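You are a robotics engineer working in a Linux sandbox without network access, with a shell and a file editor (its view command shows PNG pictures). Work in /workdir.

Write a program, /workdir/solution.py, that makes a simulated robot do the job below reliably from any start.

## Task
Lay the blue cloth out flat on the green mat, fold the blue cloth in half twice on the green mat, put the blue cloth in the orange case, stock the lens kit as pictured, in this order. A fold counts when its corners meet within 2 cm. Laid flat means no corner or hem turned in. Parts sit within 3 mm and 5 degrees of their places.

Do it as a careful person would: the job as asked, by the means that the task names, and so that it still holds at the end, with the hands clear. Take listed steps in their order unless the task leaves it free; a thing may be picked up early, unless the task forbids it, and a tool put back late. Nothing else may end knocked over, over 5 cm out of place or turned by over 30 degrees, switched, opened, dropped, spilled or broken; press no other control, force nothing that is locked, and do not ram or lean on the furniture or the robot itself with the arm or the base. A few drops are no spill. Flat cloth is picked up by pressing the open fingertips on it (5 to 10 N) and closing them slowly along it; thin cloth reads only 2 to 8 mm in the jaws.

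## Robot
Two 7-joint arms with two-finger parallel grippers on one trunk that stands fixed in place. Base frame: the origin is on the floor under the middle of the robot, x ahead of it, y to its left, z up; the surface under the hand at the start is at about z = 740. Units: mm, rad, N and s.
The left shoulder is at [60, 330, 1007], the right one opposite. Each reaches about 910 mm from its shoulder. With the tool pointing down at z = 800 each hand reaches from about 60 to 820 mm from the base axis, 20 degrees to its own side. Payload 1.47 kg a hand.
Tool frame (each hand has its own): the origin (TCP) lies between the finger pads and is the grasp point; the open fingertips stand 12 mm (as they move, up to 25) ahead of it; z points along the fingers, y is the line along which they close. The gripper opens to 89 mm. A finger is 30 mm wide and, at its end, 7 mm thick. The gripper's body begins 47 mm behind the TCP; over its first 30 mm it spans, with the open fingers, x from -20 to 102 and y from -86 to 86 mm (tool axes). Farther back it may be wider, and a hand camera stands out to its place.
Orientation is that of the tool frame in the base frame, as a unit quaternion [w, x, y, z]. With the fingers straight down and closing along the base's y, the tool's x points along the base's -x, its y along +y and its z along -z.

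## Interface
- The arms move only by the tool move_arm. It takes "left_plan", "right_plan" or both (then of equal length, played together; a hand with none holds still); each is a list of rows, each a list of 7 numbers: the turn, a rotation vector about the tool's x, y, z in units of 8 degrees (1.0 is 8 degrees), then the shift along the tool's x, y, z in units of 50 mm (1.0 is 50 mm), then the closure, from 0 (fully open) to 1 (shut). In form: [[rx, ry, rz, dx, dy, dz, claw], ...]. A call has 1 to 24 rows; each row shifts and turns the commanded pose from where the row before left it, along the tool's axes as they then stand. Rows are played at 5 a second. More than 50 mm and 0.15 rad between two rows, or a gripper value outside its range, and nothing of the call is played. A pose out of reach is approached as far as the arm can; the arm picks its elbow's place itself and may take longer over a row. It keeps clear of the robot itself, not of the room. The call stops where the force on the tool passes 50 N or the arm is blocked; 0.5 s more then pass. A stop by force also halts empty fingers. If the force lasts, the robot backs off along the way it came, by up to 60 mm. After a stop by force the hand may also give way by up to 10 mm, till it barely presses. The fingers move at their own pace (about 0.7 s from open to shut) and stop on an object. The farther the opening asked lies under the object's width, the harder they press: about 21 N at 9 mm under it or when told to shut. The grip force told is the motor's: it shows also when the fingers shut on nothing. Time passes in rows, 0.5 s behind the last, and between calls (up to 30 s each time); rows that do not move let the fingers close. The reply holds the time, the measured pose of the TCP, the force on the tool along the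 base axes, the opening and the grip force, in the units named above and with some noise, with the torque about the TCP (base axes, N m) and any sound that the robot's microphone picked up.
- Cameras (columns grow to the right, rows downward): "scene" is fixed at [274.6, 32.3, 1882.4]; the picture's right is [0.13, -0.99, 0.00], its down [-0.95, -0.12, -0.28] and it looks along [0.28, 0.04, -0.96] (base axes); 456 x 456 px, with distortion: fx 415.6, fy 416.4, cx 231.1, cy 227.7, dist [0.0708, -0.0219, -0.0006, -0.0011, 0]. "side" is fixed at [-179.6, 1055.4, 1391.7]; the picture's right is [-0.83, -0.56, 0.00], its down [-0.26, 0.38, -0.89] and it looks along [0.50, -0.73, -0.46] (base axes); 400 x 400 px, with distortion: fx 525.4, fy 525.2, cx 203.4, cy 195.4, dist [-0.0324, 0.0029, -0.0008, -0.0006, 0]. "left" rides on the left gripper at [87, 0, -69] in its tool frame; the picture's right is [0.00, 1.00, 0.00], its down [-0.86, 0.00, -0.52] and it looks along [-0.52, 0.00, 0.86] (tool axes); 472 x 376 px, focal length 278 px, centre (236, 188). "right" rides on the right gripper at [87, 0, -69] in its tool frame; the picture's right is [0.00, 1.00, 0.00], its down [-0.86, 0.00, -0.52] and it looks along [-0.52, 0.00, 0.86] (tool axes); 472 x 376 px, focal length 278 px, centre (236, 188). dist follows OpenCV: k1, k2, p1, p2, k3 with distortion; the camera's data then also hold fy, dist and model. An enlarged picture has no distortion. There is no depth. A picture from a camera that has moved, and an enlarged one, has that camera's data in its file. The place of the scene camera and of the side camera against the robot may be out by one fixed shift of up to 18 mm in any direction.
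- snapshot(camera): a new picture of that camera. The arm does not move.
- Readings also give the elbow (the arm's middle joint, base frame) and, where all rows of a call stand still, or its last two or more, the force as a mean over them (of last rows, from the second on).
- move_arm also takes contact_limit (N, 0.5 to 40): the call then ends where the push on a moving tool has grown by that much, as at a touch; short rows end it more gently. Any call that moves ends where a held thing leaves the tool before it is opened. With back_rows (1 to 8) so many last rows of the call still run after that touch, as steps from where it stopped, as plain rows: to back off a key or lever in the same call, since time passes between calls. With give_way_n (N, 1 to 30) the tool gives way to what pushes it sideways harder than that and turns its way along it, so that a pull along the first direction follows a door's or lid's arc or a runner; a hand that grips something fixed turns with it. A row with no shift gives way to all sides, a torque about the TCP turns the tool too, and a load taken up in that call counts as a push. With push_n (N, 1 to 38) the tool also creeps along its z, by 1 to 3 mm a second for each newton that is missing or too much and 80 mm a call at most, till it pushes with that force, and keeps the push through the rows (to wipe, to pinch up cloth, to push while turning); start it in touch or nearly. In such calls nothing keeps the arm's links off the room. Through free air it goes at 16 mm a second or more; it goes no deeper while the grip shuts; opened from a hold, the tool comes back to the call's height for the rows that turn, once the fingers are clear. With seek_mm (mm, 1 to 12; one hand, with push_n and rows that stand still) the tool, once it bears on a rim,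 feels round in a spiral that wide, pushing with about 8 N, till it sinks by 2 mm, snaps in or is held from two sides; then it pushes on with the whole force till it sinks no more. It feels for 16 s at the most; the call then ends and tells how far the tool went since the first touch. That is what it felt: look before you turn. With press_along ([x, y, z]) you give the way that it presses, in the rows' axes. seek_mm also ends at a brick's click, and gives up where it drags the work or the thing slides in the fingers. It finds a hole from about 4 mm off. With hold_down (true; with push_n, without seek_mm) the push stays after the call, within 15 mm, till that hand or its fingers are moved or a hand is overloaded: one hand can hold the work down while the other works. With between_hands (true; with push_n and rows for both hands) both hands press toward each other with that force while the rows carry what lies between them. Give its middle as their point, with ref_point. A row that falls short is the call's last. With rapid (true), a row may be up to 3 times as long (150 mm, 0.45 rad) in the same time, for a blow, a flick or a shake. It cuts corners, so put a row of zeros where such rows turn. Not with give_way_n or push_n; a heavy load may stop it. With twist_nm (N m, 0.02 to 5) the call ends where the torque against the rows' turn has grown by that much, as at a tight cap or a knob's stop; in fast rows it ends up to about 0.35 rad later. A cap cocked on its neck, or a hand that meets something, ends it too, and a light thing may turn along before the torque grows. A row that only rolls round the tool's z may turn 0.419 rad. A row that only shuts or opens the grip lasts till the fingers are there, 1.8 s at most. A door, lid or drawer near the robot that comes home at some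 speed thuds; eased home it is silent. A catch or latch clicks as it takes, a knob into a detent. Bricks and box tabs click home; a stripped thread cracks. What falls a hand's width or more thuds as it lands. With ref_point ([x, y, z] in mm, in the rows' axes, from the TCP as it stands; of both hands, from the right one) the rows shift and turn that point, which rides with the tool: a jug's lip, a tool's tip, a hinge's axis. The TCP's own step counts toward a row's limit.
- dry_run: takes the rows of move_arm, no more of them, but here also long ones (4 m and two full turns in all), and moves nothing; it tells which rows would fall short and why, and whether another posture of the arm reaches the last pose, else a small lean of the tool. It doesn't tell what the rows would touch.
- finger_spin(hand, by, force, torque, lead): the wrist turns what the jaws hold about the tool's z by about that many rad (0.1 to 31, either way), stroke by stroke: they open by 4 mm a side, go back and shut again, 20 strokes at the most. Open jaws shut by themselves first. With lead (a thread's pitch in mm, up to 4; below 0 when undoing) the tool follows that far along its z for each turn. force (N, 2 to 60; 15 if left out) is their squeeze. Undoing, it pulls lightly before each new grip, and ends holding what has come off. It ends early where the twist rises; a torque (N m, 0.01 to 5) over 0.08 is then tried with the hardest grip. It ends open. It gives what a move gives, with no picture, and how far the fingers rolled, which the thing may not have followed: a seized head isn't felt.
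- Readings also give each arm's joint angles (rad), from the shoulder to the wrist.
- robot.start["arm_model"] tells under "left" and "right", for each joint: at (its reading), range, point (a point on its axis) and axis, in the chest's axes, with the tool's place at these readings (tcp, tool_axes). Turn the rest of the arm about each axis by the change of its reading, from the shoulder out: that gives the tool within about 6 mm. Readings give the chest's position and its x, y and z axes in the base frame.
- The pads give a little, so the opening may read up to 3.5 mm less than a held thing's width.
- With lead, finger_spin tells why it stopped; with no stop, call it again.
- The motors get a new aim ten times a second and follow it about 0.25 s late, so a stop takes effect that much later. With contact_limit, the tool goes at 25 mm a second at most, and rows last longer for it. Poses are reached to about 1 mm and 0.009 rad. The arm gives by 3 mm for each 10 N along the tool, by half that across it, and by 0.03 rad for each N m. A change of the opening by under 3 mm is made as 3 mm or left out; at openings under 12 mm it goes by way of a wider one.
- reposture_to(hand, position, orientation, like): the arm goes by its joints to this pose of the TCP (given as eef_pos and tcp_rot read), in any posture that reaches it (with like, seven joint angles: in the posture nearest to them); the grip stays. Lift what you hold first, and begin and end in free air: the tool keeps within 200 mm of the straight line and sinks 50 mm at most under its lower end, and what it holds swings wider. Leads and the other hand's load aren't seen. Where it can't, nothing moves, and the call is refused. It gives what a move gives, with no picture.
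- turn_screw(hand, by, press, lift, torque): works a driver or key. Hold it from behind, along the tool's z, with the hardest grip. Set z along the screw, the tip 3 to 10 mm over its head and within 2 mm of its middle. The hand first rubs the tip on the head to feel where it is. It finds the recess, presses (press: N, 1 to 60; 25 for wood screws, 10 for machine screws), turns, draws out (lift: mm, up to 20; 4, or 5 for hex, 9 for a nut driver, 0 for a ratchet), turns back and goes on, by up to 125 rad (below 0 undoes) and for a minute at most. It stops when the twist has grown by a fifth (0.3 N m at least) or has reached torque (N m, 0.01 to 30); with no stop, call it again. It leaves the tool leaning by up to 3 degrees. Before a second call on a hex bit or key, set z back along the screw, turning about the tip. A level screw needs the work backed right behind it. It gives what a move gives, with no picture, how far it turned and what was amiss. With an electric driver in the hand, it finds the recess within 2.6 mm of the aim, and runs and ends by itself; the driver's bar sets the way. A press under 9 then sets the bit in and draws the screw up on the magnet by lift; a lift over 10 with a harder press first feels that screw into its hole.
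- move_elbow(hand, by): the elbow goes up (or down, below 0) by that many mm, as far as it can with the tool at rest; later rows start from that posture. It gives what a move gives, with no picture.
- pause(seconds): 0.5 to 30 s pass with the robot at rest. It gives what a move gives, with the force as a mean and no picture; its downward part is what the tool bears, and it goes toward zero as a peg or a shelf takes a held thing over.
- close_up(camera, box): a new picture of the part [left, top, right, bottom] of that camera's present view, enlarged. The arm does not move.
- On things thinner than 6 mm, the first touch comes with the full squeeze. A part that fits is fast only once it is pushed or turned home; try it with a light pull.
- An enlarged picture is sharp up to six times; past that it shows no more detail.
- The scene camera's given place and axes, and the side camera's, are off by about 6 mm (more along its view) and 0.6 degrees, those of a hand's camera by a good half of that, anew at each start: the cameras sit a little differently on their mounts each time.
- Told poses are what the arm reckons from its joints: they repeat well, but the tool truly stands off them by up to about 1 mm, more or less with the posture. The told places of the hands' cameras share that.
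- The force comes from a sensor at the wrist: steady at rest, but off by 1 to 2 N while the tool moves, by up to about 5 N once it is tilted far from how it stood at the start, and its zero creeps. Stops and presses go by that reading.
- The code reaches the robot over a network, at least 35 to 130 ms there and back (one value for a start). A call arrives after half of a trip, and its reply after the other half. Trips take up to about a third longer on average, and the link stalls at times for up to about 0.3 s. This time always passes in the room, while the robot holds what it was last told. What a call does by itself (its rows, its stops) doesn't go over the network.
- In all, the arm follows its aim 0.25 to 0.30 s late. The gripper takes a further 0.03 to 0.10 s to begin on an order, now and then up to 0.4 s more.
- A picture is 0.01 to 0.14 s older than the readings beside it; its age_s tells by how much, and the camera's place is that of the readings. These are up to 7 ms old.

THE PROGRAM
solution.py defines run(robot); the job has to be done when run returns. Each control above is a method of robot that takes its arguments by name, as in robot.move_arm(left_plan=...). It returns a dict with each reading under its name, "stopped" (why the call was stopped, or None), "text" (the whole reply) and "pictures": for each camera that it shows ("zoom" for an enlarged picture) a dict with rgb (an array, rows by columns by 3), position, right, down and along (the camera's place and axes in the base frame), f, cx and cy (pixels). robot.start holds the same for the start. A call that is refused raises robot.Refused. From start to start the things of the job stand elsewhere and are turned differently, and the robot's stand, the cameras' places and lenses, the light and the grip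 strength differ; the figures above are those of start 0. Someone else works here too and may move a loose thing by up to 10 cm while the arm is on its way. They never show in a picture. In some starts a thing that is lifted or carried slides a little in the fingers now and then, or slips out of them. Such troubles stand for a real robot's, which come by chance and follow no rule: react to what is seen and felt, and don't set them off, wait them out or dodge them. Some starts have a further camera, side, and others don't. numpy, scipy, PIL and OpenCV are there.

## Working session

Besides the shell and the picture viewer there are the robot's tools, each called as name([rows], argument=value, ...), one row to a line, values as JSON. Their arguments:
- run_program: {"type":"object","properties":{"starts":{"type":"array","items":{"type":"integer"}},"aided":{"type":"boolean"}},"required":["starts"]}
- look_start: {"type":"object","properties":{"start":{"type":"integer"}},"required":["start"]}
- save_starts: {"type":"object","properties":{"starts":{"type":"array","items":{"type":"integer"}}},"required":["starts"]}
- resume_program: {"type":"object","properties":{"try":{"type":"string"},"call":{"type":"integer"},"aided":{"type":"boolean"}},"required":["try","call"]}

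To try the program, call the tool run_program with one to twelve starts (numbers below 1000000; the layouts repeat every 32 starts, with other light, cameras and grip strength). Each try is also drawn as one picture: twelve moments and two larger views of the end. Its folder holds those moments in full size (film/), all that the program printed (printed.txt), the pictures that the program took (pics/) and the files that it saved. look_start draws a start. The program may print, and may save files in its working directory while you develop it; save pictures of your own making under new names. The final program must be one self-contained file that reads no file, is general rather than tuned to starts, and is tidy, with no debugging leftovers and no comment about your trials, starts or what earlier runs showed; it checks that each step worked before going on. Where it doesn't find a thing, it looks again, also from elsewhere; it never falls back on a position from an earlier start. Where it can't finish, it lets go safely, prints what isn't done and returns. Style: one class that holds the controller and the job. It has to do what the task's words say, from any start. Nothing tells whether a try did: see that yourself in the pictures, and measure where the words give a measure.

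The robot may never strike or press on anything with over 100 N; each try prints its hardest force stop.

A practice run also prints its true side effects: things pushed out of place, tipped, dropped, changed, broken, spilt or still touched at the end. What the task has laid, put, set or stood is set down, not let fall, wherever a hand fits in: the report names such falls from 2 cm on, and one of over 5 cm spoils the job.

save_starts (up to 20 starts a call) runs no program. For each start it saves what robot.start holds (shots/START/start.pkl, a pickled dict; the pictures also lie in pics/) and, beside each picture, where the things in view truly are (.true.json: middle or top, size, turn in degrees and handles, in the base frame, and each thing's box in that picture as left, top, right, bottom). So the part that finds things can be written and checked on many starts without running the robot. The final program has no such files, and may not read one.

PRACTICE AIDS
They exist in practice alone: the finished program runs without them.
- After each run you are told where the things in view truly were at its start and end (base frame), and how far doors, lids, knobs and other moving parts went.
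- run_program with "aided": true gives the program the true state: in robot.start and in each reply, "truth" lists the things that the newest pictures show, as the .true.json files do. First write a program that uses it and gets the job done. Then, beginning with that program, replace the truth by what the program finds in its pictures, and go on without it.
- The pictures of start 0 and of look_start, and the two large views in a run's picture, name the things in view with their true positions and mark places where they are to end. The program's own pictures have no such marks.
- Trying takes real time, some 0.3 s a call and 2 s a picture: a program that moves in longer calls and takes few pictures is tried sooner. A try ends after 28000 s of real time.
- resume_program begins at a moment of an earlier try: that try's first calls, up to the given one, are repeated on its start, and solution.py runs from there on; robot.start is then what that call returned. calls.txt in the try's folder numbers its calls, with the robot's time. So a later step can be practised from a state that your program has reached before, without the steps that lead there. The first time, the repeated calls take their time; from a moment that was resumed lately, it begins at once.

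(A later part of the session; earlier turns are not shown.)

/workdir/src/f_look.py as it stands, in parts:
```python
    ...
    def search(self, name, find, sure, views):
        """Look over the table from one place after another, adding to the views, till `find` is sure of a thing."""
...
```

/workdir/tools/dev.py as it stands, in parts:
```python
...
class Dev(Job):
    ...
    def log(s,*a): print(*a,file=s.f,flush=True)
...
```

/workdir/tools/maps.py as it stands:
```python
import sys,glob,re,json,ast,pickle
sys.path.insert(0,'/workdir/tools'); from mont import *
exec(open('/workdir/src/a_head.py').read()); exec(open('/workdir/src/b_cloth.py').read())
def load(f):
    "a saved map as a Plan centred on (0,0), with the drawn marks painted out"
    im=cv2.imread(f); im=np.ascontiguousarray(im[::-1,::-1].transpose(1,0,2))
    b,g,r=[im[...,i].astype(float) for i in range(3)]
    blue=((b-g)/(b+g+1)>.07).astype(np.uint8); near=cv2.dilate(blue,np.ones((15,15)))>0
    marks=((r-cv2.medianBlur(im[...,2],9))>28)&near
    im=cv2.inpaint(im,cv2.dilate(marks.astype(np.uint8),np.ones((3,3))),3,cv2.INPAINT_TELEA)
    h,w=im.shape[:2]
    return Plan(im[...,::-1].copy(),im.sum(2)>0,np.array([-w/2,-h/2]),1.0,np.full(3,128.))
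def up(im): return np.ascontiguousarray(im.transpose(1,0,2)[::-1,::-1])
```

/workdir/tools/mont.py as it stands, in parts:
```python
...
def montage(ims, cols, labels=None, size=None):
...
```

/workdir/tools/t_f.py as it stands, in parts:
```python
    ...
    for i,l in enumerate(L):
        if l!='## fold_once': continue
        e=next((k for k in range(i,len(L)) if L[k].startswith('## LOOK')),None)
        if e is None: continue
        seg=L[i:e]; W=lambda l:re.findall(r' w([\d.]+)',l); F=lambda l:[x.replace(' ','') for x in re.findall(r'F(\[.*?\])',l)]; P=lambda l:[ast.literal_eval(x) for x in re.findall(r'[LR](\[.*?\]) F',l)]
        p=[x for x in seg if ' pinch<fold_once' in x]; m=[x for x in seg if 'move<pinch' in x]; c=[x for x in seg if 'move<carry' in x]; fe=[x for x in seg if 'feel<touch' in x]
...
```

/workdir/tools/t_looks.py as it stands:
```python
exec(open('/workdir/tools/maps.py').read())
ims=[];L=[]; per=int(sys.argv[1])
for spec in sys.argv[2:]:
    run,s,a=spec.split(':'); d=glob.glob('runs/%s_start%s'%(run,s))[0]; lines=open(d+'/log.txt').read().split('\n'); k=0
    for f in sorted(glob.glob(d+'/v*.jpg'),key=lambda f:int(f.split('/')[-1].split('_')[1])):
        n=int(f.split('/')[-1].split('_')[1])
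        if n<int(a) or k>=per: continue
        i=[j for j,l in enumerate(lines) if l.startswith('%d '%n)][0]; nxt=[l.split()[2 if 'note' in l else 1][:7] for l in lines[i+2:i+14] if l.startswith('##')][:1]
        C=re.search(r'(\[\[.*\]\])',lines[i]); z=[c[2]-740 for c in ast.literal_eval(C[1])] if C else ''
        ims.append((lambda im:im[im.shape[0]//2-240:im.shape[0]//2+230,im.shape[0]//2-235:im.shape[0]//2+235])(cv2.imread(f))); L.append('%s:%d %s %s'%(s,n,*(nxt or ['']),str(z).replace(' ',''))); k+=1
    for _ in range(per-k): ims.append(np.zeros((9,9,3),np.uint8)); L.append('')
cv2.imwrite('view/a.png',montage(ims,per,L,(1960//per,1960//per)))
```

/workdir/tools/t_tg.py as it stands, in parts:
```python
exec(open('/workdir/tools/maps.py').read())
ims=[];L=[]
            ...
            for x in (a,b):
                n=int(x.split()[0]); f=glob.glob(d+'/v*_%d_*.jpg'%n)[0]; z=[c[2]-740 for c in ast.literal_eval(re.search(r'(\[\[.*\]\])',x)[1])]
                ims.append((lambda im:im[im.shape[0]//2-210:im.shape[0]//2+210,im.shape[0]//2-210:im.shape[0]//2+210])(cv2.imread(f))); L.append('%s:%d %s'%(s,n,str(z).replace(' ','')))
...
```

resume_program(try="104_start111", call=171, aided=true)

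```text
start 111: the program ran to its end; ended at 666 s after 115 calls; force stops 0; side effects: none; picture: runs/105_start111/film.png
truly, at the start (base frame, mm): blue cloth middle [653.0, 268.0, 764.0], its own corners [[610.0, 354.0, 746.0], [611.0, 267.0, 740.0], [665.0, 166.0, 741.0], [713.0, 317.0, 741.0]], 22% lying open; green mat top [675.0, 105.0, 740.0], turned 90.0 degrees; orange case top [660.0, -157.0, 744.0], turned 95.0 degrees; lens kit case middle [663.0, -195.0, 754.0], turned -85.0 degrees; lens fluid bottle middle [464.0, -44.0, 778.0], turned 152.0 degrees; swab tube middle [590.0, 180.0, 781.0], turned -68.0 degrees; tissue pot middle [449.0, -120.0, 763.0], turned 147.0 degrees; pen torch middle [511.0, -17.0, 772.0], turned -177.0 degrees; pocket microscope middle [553.0, 131.0, 764.0], turned 158.0 degrees
truly, at the end (base frame, mm): blue cloth middle [651.0, 34.0, 747.0], its own corners [[551.0, -73.0, 761.0], [703.0, 15.0, 742.0], [812.0, 85.0, 741.0], [533.0, 135.0, 741.0]], 46% lying open; green mat top [675.0, 105.0, 740.0], turned 90.0 degrees; orange case top [668.0, -165.0, 744.0], turned 92.0 degrees; lens kit case middle [669.0, -204.0, 754.0], turned -88.0 degrees; lens fluid bottle middle [511.0, -328.0, 778.0], turned 117.0 degrees; swab tube middle [450.0, -290.0, 781.0], turned -106.0 degrees; tissue pot middle [409.0, -140.0, 763.0], turned 168.0 degrees; pen torch middle [489.0, -229.0, 772.0], turned 161.0 degrees; pocket microscope middle [421.0, -209.0, 764.0], turned 135.0 degrees
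97 l15 87 y55 x 98 y12 x 100 FLAT TUCK 96 l46 72 l133 62 y151 x 59 y114 x 69 l146 50 y179 x Trouble('the left hand does not hold the cloth') 437s
```

```bash
cd /workdir; python3 tools/t_looks.py 5 105:111:0 105:111:55 ; grep -v pause runs/105_start111/log.txt | sed -n '14,100p' | cut -c1-200
```

```text
## note lift 15.34
15 t407 move<touch_down<pinch L[437, 262, 25, 46, 0, 0] F[1, 0, 1] w39.6 q[0.1, 0.1, 0.1, -0.0, 1.0] 
16 t409 feel<touch_down<pinch L[439, 262, 1, 46, 0, 0] F[0, 0, 2] w39.6 q[0.1, 0.1, 0.1, -0.0, 1.0] stopped in row 4 (left hand): the force on the tool changed by as much as was asked; the commanded p
17 t417 pinch<turn_out<smooth L[439, 262, 1, 46, 0, 0] F[-1, 0, 7] w3.3 q[0.1, 0.1, 0.1, -0.0, 1.0] 
18 t418 move<pinch<turn_out L[439, 263, 22, 46, 0, 0] F[0, 0, 0] w2.1 q[0.1, 0.1, 0.1, -0.0, 1.0] 
19 t422 move<turn_out<smooth L[450, 251, 9, 45, 0, 0] F[0, 0, 0] w2.1 q[0.1, 0.1, 0.1, -0.0, 1.0] 
20 t423 feel<turn_out<smooth L[450, 251, 3, 45, 0, 0] F[0, -1, 2] w2.1 q[0.1, 0.2, 0.1, -0.0, 1.0] stopped in row 2 (left hand): the force on the tool changed by as much as was asked; the commanded p
21 t426 turn_out<smooth L[436, 265, 0, 45, 0, 0] F[0, -2, 6] w40.5 q[0.1, 0.1, 0.1, -0.0, 1.0] 
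22 t427 move<turn_out<smooth L[435, 265, 128, 45, 0, 0] F[0, 0, 1] w39.9 q[0.1, -0.2, 0.1, 0.0, 0.9] 
23 t430 move<look_down<look_at_cloth L[491, 165, 459, 0, 19, 0] F[0, -1, 1] w88.8 q[0.2, -0.2, 0.2, -0.1, 0.4] 
25 close_up [[374, 47, 741], [662, 62, 741], [640, 345, 741], [392, 298, 741]] 0.87 765.0
## LOOK open 0.87 gaps [251, 252, 283, 288, 358, 399] sides [294.0, 293.0] gap 55 area 0.86 top 25.0
## note y 55.05
## stretch
26 t436 move<touch_down<slide L[408, 284, 25, 48, 0, 0] F[0, 0, 1] w0.0 q[0.0, -0.0, 0.1, 0.0, 1.0] R[652, 71, 24, 49, 10, 0] F[-1, 0, 1] w0.0 q[0.4, 1.0, 0.2, -0.2, -0.2] 
27 t438 feel<touch_down<slide L[409, 285, 1, 49, 0, 0] F[0, 0, 2] w0.0 q[0.0, 0.1, 0.1, -0.0, 1.0] stopped in row 4 (left hand): the force on the tool changed by as much as was asked; the commanded p
28 t440 feel<touch_down<slide R[653, 72, 1, 49, 10, 0] F[0, 0, 1] w0.0 q[0.4, 1.0, 0.2, -0.2, -0.2] stopped in row 4 (right hand): the force on the tool changed by as much as was asked; the commanded 
29 t443 slide<stretch<smooth L[370, 327, 1, 49, 0, 0] F[1, -2, 4] w0.0 q[-0.0, -0.1, 0.1, 0.0, 0.9] R[659, 70, 0, 49, 10, 0] F[-2, 0, 3] w0.0 q[0.4, 1.1, 0.2, -0.2, -0.2] 
30 t445 move<slide<stretch L[370, 326, 129, 49, 0, 0] F[0, 0, 1] w0.0 q[-0.0, -0.5, 0.0, 0.0, 0.8] R[658, 69, 127, 49, 10, 0] F[0, 0, 1] w0.0 q[0.4, 0.9, 0.3, -0.2, -0.2] 
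31 t449 move<park<look_at_cloth R[379, -329, 296, 20, 0, 0] F[0, 0, 0] w0.0 q[0.0, -0.6, -0.0, -0.0, -0.3] 
32 t453 move<look_down<look_at_cloth L[452, 198, 459, 0, 19, 0] F[1, -1, 1] w88.5 q[0.2, -0.4, 0.2, -0.1, 0.3] 
34 close_up [[374, 45, 741], [668, 62, 741], [640, 345, 741], [354, 338, 740]] 0.98 747.0
## LOOK open 0.98 gaps [284, 286, 293, 294, 400, 418] sides [302.0, 297.0] gap 19 area 0.96 top 7.0
## note y 12.75
## stretch
35 t460 move<touch_down<slide L[631, 331, 25, -41, 0, 0] F[1, -1, 1] w0.0 q[0.1, 0.6, -0.1, 0.1, -0.8] R[388, 56, 25, 139, 0, 0] F[0, 0, 0] w0.0 q[0.6, 0.4, 0.3, -0.2, -1.4] 
36 t462 feel<touch_down<slide L[632, 332, 1, -41, 0, 0] F[0, 0, 1] w0.0 q[0.1, 0.6, -0.1, 0.1, -0.8] stopped in row 4 (left hand): the force on the tool changed by as much as was asked; the commanded 
37 t464 feel<touch_down<slide R[388, 57, 1, 139, 0, 0] F[0, 0, 1] w0.0 q[0.6, 0.5, 0.3, -0.2, -1.4] stopped in row 4 (right hand): the force on the tool changed by as much as was asked; the commanded 
38 t466 slide<stretch<smooth L[641, 344, 1, -41, 0, 0] F[-1, -2, 3] w0.0 q[0.0, 0.6, -0.1, 0.1, -0.8] R[385, 53, 0, 139, 0, 0] F[1, 1, 3] w0.0 q[0.6, 0.4, 0.3, -0.2, -1.4] 
39 t468 move<slide<stretch L[640, 344, 127, -41, 0, 0] F[0, 0, 0] w0.0 q[0.0, 0.4, -0.1, 0.0, -0.8] R[385, 52, 129, 139, 0, 0] F[0, 0, 0] w0.0 q[0.5, 0.2, 0.4, -0.1, -1.5] 
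40 t472 move<park<look_at_cloth R[380, -330, 296, 20, 0, 0] F[0, 0, 0] w0.0 q[-0.0, -0.5, 0.0, 0.0, -0.4] 
41 t475 move<look_down<look_at_cloth L[450, 199, 460, 0, 19, 0] F[1, -1, 1] w88.8 q[0.1, -0.4, 0.2, -0.0, 0.3] 
43 close_up [[372, 42, 741], [667, 62, 741], [648, 356, 741], [356, 337, 741]] 1.0 746.0
## LOOK open 1.00 gaps [292, 294, 295, 295, 415, 418] sides [301.0, 298.0] gap 7 area 0.98 top 6.0
44 t481 move<touch_down<pinch L[634, 95, 27, 49, 0, 0] F[0, 0, 0] w40.5 q[0.2, 0.7, 0.2, -0.2, 1.3] 
45 t483 feel<touch_down<pinch L[632, 95, 1, 49, 0, 0] F[0, 0, 2] w40.5 q[0.2, 0.8, 0.2, -0.2, 1.3] stopped in row 5 (left hand): the force on the tool changed by as much as was asked; the commanded p
46 t487 pinch L[633, 95, 2, 49, 0, 0] F[1, -1, 6] w2.1 q[0.2, 0.8, 0.2, -0.2, 1.3] 
47 t488 move<pinch L[632, 95, 21, 49, 0, 0] F[0, 0, 1] w2.1 q[0.2, 0.7, 0.2, -0.2, 1.3] 
48 t491 move L[654, 77, 8, 49, 0, 0] F[0, 0, 1] w2.1 q[0.3, 0.8, 0.2, -0.2, 1.3] 
49 t492 feel L[654, 77, 6, 49, 0, 0] F[0, 0, 1] w2.1 q[0.3, 0.8, 0.2, -0.2, 1.3] stopped in row 2 (left hand): the force on the tool changed by as much as was asked; the commanded p
50 t495  L[655, 76, 1, 49, 0, 0] F[1, -1, 4] w39.9 q[0.3, 0.9, 0.2, -0.2, 1.3] 
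51 t496 move L[654, 76, 127, 49, 0, 0] F[0, 0, 0] w39.6 q[0.3, 0.7, 0.2, -0.1, 1.3] 
52 t499 move<look_down<look_at_cloth L[451, 198, 460, 0, 19, 0] F[1, 0, 1] w88.8 q[0.2, -0.4, 0.1, -0.1, 0.3] 
54 close_up [[402, 16, 741], [633, 92, 741], [676, 326, 741], [386, 310, 741]] 0.96 755.0
## LOOK open 0.96 gaps [237, 243, 290, 294, 329, 413] sides [300.0, 299.0] gap 53 area 0.94 top 15.0
## note lift 46.98
55 t505 move<touch_down<pinch L[633, 102, 25, 43, 0, 0] F[0, 0, 1] w39.6 q[0.2, 0.7, 0.2, -0.1, 1.2] 
56 t507 feel<touch_down<pinch L[633, 104, 2, 44, 0, 0] F[0, 0, 2] w39.6 q[0.2, 0.7, 0.2, -0.1, 1.2] stopped in row 4 (left hand): the force on the tool changed by as much as was asked; the commanded p
57 t512 pinch<turn_out<smooth L[635, 102, 2, 44, 0, -1] F[2, -2, 7] w2.1 q[0.2, 0.7, 0.2, -0.1, 1.2] 
58 t513 move<pinch<turn_out L[633, 104, 19, 44, 0, 0] F[0, 0, 1] w2.1 q[0.3, 0.7, 0.2, -0.1, 1.2] 
59 t518 move<turn_out<smooth L[612, 127, 10, 43, 0, 0] F[1, 0, 1] w2.1 q[0.2, 0.6, 0.1, -0.1, 1.2] 
60 t519 feel<turn_out<smooth L[612, 127, 3, 43, 0, 0] F[0, 0, 2] w2.1 q[0.2, 0.7, 0.1, -0.1, 1.2] stopped in row 2 (left hand): the force on the tool changed by as much as was asked; the commanded p
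61 t522 turn_out<smooth L[626, 113, 1, 44, 0, 0] F[-1, 1, 5] w40.5 q[0.3, 0.7, 0.1, -0.1, 1.2] 
62 t523 move<turn_out<smooth L[626, 113, 127, 44, 0, 0] F[0, 0, 0] w39.9 q[0.2, 0.5, 0.2, -0.1, 1.2] 
63 t526 move<look_down<look_at_cloth L[483, 172, 460, 0, 19, 0] F[1, -1, 1] w88.8 q[0.2, -0.2, 0.2, -0.1, 0.4] 
65 close_up [[479, -33, 741], [644, 96, 741], [743, 253, 741], [452, 261, 741]] 0.72 774.0
## LOOK open 0.72 gaps [185, 209, 253, 291, 295, 389] sides [296.0, 295.0] gap 135 area 0.71 top 34.0
## note lift 133.16
66 t532 move<touch_down<pinch L[633, 100, 24, 42, 0, 0] F[0, 0, 1] w39.9 q[0.3, 0.7, 0.1, -0.1, 1.2] 
67 t533 feel<touch_down<pinch L[633, 99, 2, 42, 0, 0] F[0, 0, 2] w39.9 q[0.3, 0.7, 0.1, -0.1, 1.2] stopped in row 4 (left hand): the force on the tool changed by as much as was asked; the commanded p
68 t542 pinch<turn_out<smooth L[635, 98, 2, 42, 0, -1] F[0, -1, 7] w4.8 q[0.3, 0.7, 0.1, -0.1, 1.2] 
69 t543 move<pinch<turn_out L[633, 100, 20, 42, 0, 0] F[0, 0, 1] w4.5 q[0.3, 0.7, 0.1, -0.1, 1.2] 
70 t548 move<turn_out<smooth L[613, 122, 9, 41, 0, 0] F[0, 0, 1] w4.5 q[0.3, 0.6, 0.1, -0.1, 1.2] 
71 t549 feel<turn_out<smooth L[614, 122, 4, 41, 0, 0] F[0, 0, 1] w4.5 q[0.3, 0.7, 0.1, -0.1, 1.2] stopped in row 2 (left hand): the force on the tool changed by as much as was asked; the commanded p
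72 t552 turn_out<smooth L[627, 108, 1, 41, 0, 0] F[-1, 2, 5] w40.5 q[0.3, 0.7, 0.1, -0.1, 1.2] 
73 t554 move<turn_out<smooth L[627, 108, 127, 41, 0, 0] F[0, 0, 0] w39.6 q[0.3, 0.5, 0.1, -0.1, 1.1] 
74 t557 move<look_down<look_at_cloth L[540, 116, 460, 0, 19, 0] F[0, -1, 1] w88.8 q[0.3, 0.0, 0.2, -0.2, 0.5] 
76 close_up [[536, -51, 741], [652, 90, 753], [752, 225, 741], [475, 233, 741]] 0.62 787.0
## LOOK open 0.62 gaps [168, 182, 227, 277, 290, 350] sides [286.0, 281.0] gap 140 area 0.60 top 47.0
## note y 151.99
## stretch
77 t563 move<touch_down<slide L[490, 221, 26, 45, 0, 0] F[0, 0, 0] w0.0 q[0.2, 0.2, 0.1, -0.0, 1.1] R[615, 3, 25, 45, 20, 0] F[0, 0, 0] w0.0 q[0.3, 0.7, 0.2, -0.1, -0.2] 
78 t565 feel<touch_down<slide L[490, 220, 1, 45, 0, 0] F[0, 0, 1] w0.0 q[0.2, 0.3, 0.1, -0.0, 1.1] stopped in row 5 (left hand): the force on the tool changed by as much as was asked; the commanded p
79 t567 feel<touch_down<slide R[615, 3, 1, 45, 20, 0] F[0, 0, 1] w0.0 q[0.3, 0.7, 0.2, -0.1, -0.2] stopped in row 4 (right hand): the force on the tool changed by as much as was asked; the commanded 
80 t572 slide<stretch<smooth L[486, 223, 1, 45, 0, 0] F[1, 0, 2] w0.0 q[0.2, 0.3, 0.1, -0.0, 1.1] R[762, -48, 2, 45, 20, 0] F[-2, 4, 2] w0.0 q[0.2, 1.1, 0.3, -0.1, -0.4] 
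81 t574 move<slide<stretch L[486, 223, 129, 45, 0, 0] F[0, 0, 1] w0.0 q[0.2, -0.0, 0.1, -0.0, 1.0] R[762, -49, 127, 45, 20, 0] F[0, 0, 0] w0.0 q[0.2, 0.9, 0.3, -0.1, -0.4] 
82 t578 move<park<look_at_cloth R[381, -330, 297, 20, 0, 0] F[0, 0, 0] w0.0 q[-0.1, -0.5, 0.1, 0.0, -0.4] 
83 t582 move<look_down<look_at_cloth L[555, 93, 459, 0, 19, 0] F[1, -1, 1] w88.8 q[0.3, 0.1, 0.2, -0.2, 0.5] 
85 close_up [[570, -42, 743], [652, 91, 753], [752, 225, 741], [473, 231, 741]] 0.59 776.0
## LOOK open 0.59 gaps [156, 167, 227, 279, 289, 323] sides [282.0, 280.0] gap 99 area 0.57 top 36.0
## note y 114.35
## stretch
86 t588 move<touch_down<slide L[746, 214, 28, -46, 0, 0] F[0, 0, 1] w0.0 q[0.1, 1.0, 0.2, -0.2, -0.6] R[583, -32, 24, -46, 0, 0] F[0, 0, 0] w0.0 q[0.2, 0.7, 0.3, -0.3, 1.5] 
87 t590 feel<touch_down<slide L[744, 213, 2, -46, 0, 0] F[1, 0, 1] w0.0 q[0.1, 1.1, 0.2, -0.2, -0.6] stopped in row 5 (left hand): the force on the tool changed by as much as was asked; the commanded 
88 t592 feel<touch_down<slide R[584, -31, 0, -46, 0, 0] F[0, 0, 1] w0.0 q[0.2, 0.7, 0.3, -0.3, 1.5] stopped in row 4 (right hand): the force on the tool changed by as much as was asked; the commanded 
89 t596 slide<stretch<smooth L[745, 224, 2, -46, 0, 0] F[0, -1, 3] w0.0 q[0.1, 1.0, 0.2, -0.2, -0.6] R[464, -46, 1, -46, 0, 0] F[2, 0, 3] w0.0 q[0.3, 0.4, 0.4, -0.3, 1.6] 
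90 t598 move<slide<stretch L[745, 224, 127, -46, 0, 0] F[1, 0, 1] w0.0 q[0.1, 0.9, 0.2, -0.1, -0.6] R[463, -46, 129, -46, 0, 0] F[0, 0, 0] w0.0 q[0.2, 0.2, 0.4, -0.1, 1.5] 
```

View /workdir/view/a.png

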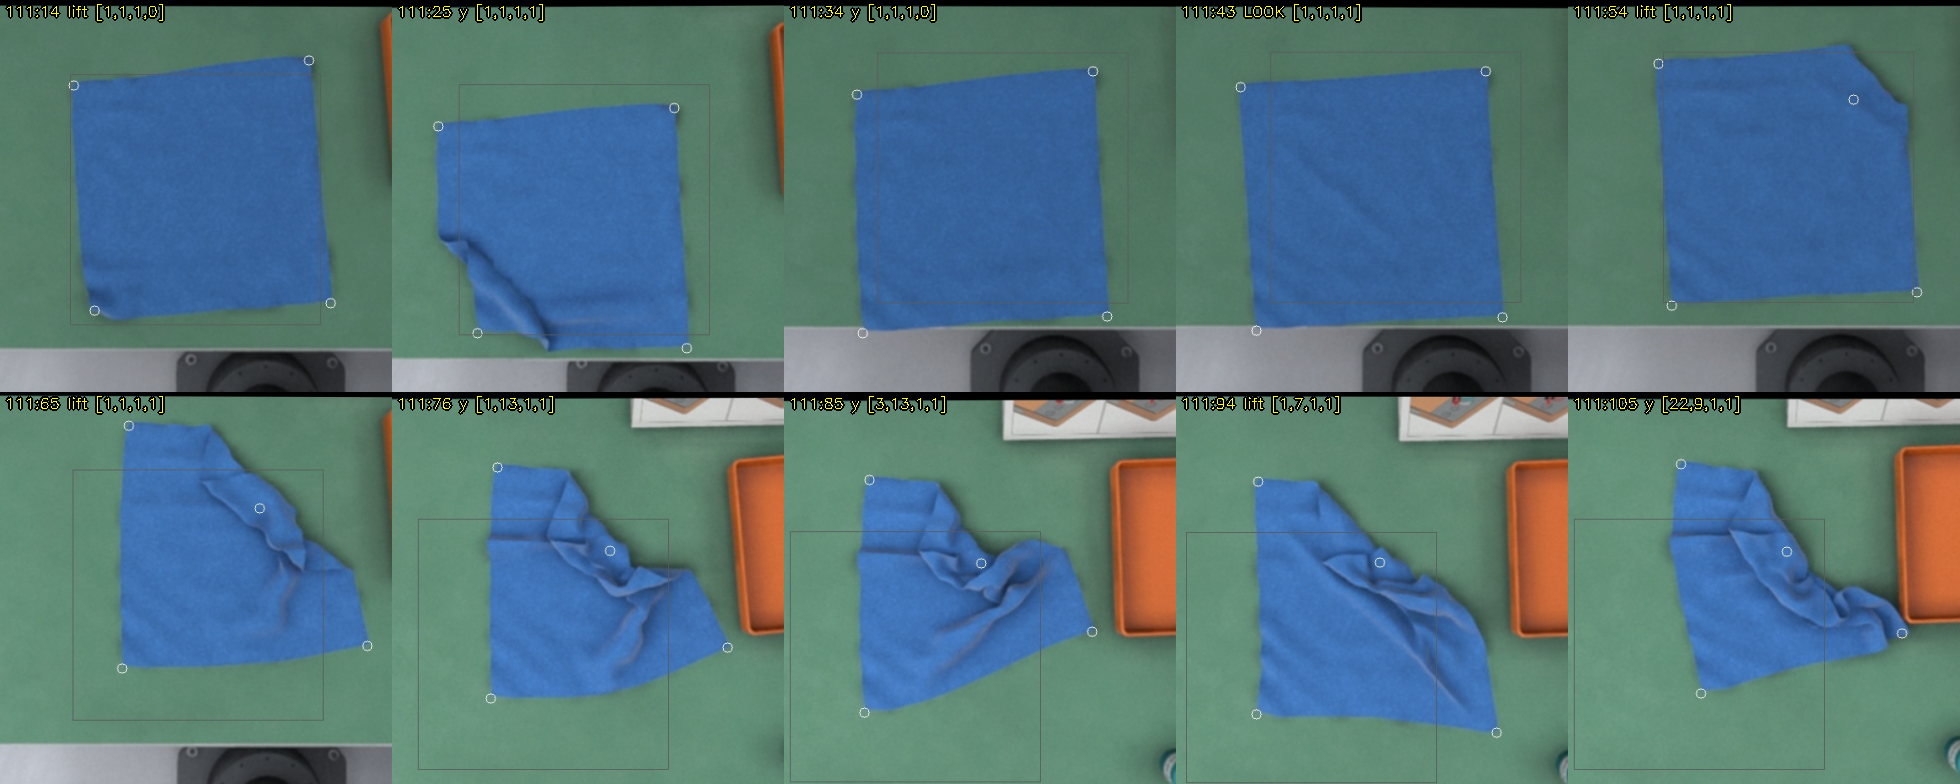

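```bash
cd /workdir && cat > tools/t_f2.py <<'EOF'
exec(open('/workdir/tools/maps.py').read())
ims=[];L=[]
for d in sorted(glob.glob('runs/10[234]_start*')):
    lines=open(d+'/log.txt').read().split('\n'); s=d[5:].replace('_start',':')
    for i,l in enumerate(lines):
        if l=='## fold_once':
            a=[x for x in lines[:i] if ' close_up ' in x][-1]; b=[x for x in lines[i:] if ' close_up ' in x]
            if not b: continue
            b=b[0]; A,B=(np.array(ast.literal_eval(re.search(r'(\[\[.*\]\])',x)[1]),float) for x in (a,b))
            order=sorted(range(4),key=lambda k:(A[k,1]>A[:,1].mean(),A[k,0])); A,B=A[order],B[order]
            u=np.array([np.cos(np.radians(-16)),np.sin(np.radians(-16))]); gr,gl=np.linalg.norm(B[0]-B[1]),np.linalg.norm(B[2]-B[3])
            sides=[int(np.linalg.norm(A[p,:2]-A[q,:2])) for p,q in((0,1),(2,3),(0,2),(1,3))]
            w=[re.findall(r' w([\d.]+)',x) for x in lines[i:i+14] if 'move<pinch' in x]
            print(s,a.split()[0],'z RN,RF,LN,LF',(A[:,2]-740).astype(int),'sides',sides,'-> R %2d L %2d'%(gr,gl),'along',[int((B[1]-B[0])[:2]@u),int((B[3]-B[2])[:2]@u)],'z',(B[:,2]-740).astype(int),w[:1],'***' if max(gr,gl)>20 else '')
            if max(gr,gl)>20:
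                for x in (a,b):
                    n=int(x.split()[0]); f=glob.glob(d+'/v*_%d_*.jpg'%n)[0]
                    ims.append((lambda im:im[im.shape[0]//2-190:im.shape[0]//2+190,im.shape[0]//2-190:im.shape[0]//2+190])(cv2.imread(f))); L.append('%s:%d'%(s,n))
cv2.imwrite('view/a.png',montage(ims[:20],4,L,(450,450)))
EOF
python3 tools/t_f2.py
```

```text
102:71 143 z RN,RF,LN,LF [ 1  1  4 10] sides [293, 284, 295, 285] -> R  1 L  5 along [-1, -2] z [1 0 5 1] [['2.0', '2.0']] 
102:71 283 z RN,RF,LN,LF [5 9 1 1] sides [295, 291, 289, 291] -> R 11 L  7 along [0, -2] z [11  0  2  2] [['2.0', '2.0']] 
102:71 443 z RN,RF,LN,LF [8 9 1 1] sides [288, 292, 290, 290] -> R 15 L 34 along [-4, 32] z [13  0  1  6] [['1.7', '2.0']] ***
102:72 201 z RN,RF,LN,LF [2 6 6 2] sides [295, 294, 290, 296] -> R 20 L  9 along [16, -3] z [1 4 7 1] [['2.0', '2.0']] ***
102:72 308 z RN,RF,LN,LF [ 5  4 12  5] sides [295, 290, 292, 292] -> R  8 L 13 along [0, -4] z [10  5 12  1] [['2.0', '2.0']] 
102:72 439 z RN,RF,LN,LF [1 1 3 1] sides [296, 291, 295, 292] -> R  3 L  5 along [0, -4] z [2 0 5 5] [['2.0', '2.0']] 
102:74 343 z RN,RF,LN,LF [1 1 1 8] sides [292, 290, 296, 285] -> R 10 L 15 along [-1, -6] z [3 2 1 1] [['2.0', '2.0']] 
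102:74 470 z RN,RF,LN,LF [6 8 1 2] sides [286, 292, 288, 286] -> R 13 L  5 along [-2, -1] z [10 -3  2  1] [['2.0', '2.0']] 
102:92 219 z RN,RF,LN,LF [8 1 1 1] sides [289, 290, 287, 290] -> R 12 L  3 along [-3, 1] z [10  0  1  1] [['2.0', '2.0']] 
102:92 484 z RN,RF,LN,LF [9 3 1 3] sides [292, 291, 290, 289] -> R 11 L  1 along [-1, 0] z [11  0  1  1] [['2.0', '2.0']] 
103:68 226 z RN,RF,LN,LF [6 1 5 1] sides [287, 277, 292, 283] -> R 38 L 25 along [35, 9] z [-4  1 16  3] [['2.0', '2.0']] ***
103:68 390 z RN,RF,LN,LF [ 1 12  1  6] sides [280, 291, 292, 287] -> R 14 L  8 along [5, 7] z [  2 -10   1   1] [['2.0', '2.0']] 
103:69 146 z RN,RF,LN,LF [1 3 1 4] sides [295, 296, 295, 294] -> R  6 L  6 along [4, -2] z [2 0 3 1] [['1.9', '1.9']] 
103:70 117 z RN,RF,LN,LF [2 1 1 1] sides [295, 293, 298, 289] -> R  5 L  4 along [0, -2] z [1 1 5 1] [['2.0', '2.0']] 
103:80 158 z RN,RF,LN,LF [1 6 1 1] sides [292, 291, 293, 296] -> R  4 L  5 along [-3, -5] z [ 0 -2  2  1] [['2.1', '2.1']] 
103:80 301 z RN,RF,LN,LF [14  4  4  1] sides [291, 293, 286, 293] -> R 20 L  6 along [0, -3] z [15  0  5  1] [['2.1', '2.1']] ***
103:87 195 z RN,RF,LN,LF [8 1 1 1] sides [286, 294, 289, 296] -> R 12 L  3 along [-4, 2] z [15  8  2  1] [['2.0', '2.0']] 
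103:88 145 z RN,RF,LN,LF [2 1 1 1] sides [296, 294, 293, 296] -> R  6 L  1 along [-1, 0] z [7 4 2 1] [['1.9', '1.9']] 
103:89 515 z RN,RF,LN,LF [ 1 16  4  1] sides [286, 276, 293, 287] -> R 11 L  8 along [6, -5] z [ -3 -13   6  12] [['2.2', '1.9']] 
103:90 162 z RN,RF,LN,LF [1 3 1 5] sides [294, 291, 292, 294] -> R  8 L  7 along [4, -4] z [1 2 1 1] [['2.0', '2.0']] 
103:91 157 z RN,RF,LN,LF [ 3 15  1  1] sides [289, 296, 294, 289] -> R 11 L  6 along [2, -3] z [ 6 -5  1  1] [['2.0', '2.0']] 
103:93 625 z RN,RF,LN,LF [ 5  1 11  4] sides [294, 287, 288, 290] -> R  4 L 13 along [2, -6] z [ 8  9 13  1] [['2.0', '2.0']] 
103:94 173 z RN,RF,LN,LF [8 4 1 1] sides [292, 293, 294, 294] -> R 22 L 17 along [-16, -15] z [ 9 -3  3  5] [['1.9', '1.9']] ***
103:96 259 z RN,RF,LN,LF [ 3  1 11  7] sides [276, 285, 291, 275] -> R 18 L 16 along [16, -4] z [14  8 18  3] [['2.1', '2.1']] 
104:101 181 z RN,RF,LN,LF [11  5  4  7] sides [291, 292, 287, 290] -> R 17 L  5 along [-5, 0] z [14  0  6  1] [['2.0', '2.0']] 
104:102 351 z RN,RF,LN,LF [1 1 6 1] sides [290, 292, 294, 292] -> R 30 L  4 along [-29, 0] z [1 6 6 7] [['1.9', '2.4']] ***
104:103 153 z RN,RF,LN,LF [13  1  1  3] sides [289, 293, 291, 293] -> R 10 L  5 along [0, 0] z [14  6  1  1] [['1.9', '1.9']] 
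104:104 218 z RN,RF,LN,LF [ 1 10  1  8] sides [292, 290, 294, 292] -> R 12 L  3 along [-8, -1] z [ 3 -5  3  1] [['2.0', '7.7']] 
104:105 207 z RN,RF,LN,LF [ 1  3  1 11] sides [294, 289, 296, 287] -> R  1 L  2 along [1, -1] z [ 0 -1  2  1] [['2.0', '2.0']] 
104:105 479 z RN,RF,LN,LF [ 1 11  1  1] sides [289, 293, 293, 290] -> R 15 L  5 along [7, -1] z [  3 -11   1   1] [['2.0', '2.0']] 
104:108 187 z RN,RF,LN,LF [ 6  1  1 12] sides [288, 292, 295, 289] -> R 12 L 37 along [-3, 35] z [ 1 -3  1  1] [['2.0', '2.0']] ***
104:108 281 z RN,RF,LN,LF [10  1  1  3] sides [292, 294, 294, 290] -> R  4 L 29 along [0, 24] z [9 5 1 1] [['2.0', '2.0']] ***
104:109 221 z RN,RF,LN,LF [3 1 6 7] sides [293, 292, 290, 294] -> R  8 L  5 along [4, -3] z [7 8 4 1] [['2.0', '2.0']] 
104:110 242 z RN,RF,LN,LF [13  4  7  1] sides [295, 290, 287, 296] -> R 36 L  9 along [-31, -1] z [14 -4  7  7] [['2.1', '2.1']] ***
104:110 404 z RN,RF,LN,LF [18  7  1  1] sides [284, 291, 281, 290] -> R 50 L  6 along [-37, 2] z [ 19 -14   4   4] [['2.1', '2.1']] ***
104:111 319 z RN,RF,LN,LF [1 1 1 1] sides [295, 286, 287, 296] -> R  1 L 15 along [0, -9] z [3 2 2 1] [['2.1', '2.1']] 
```

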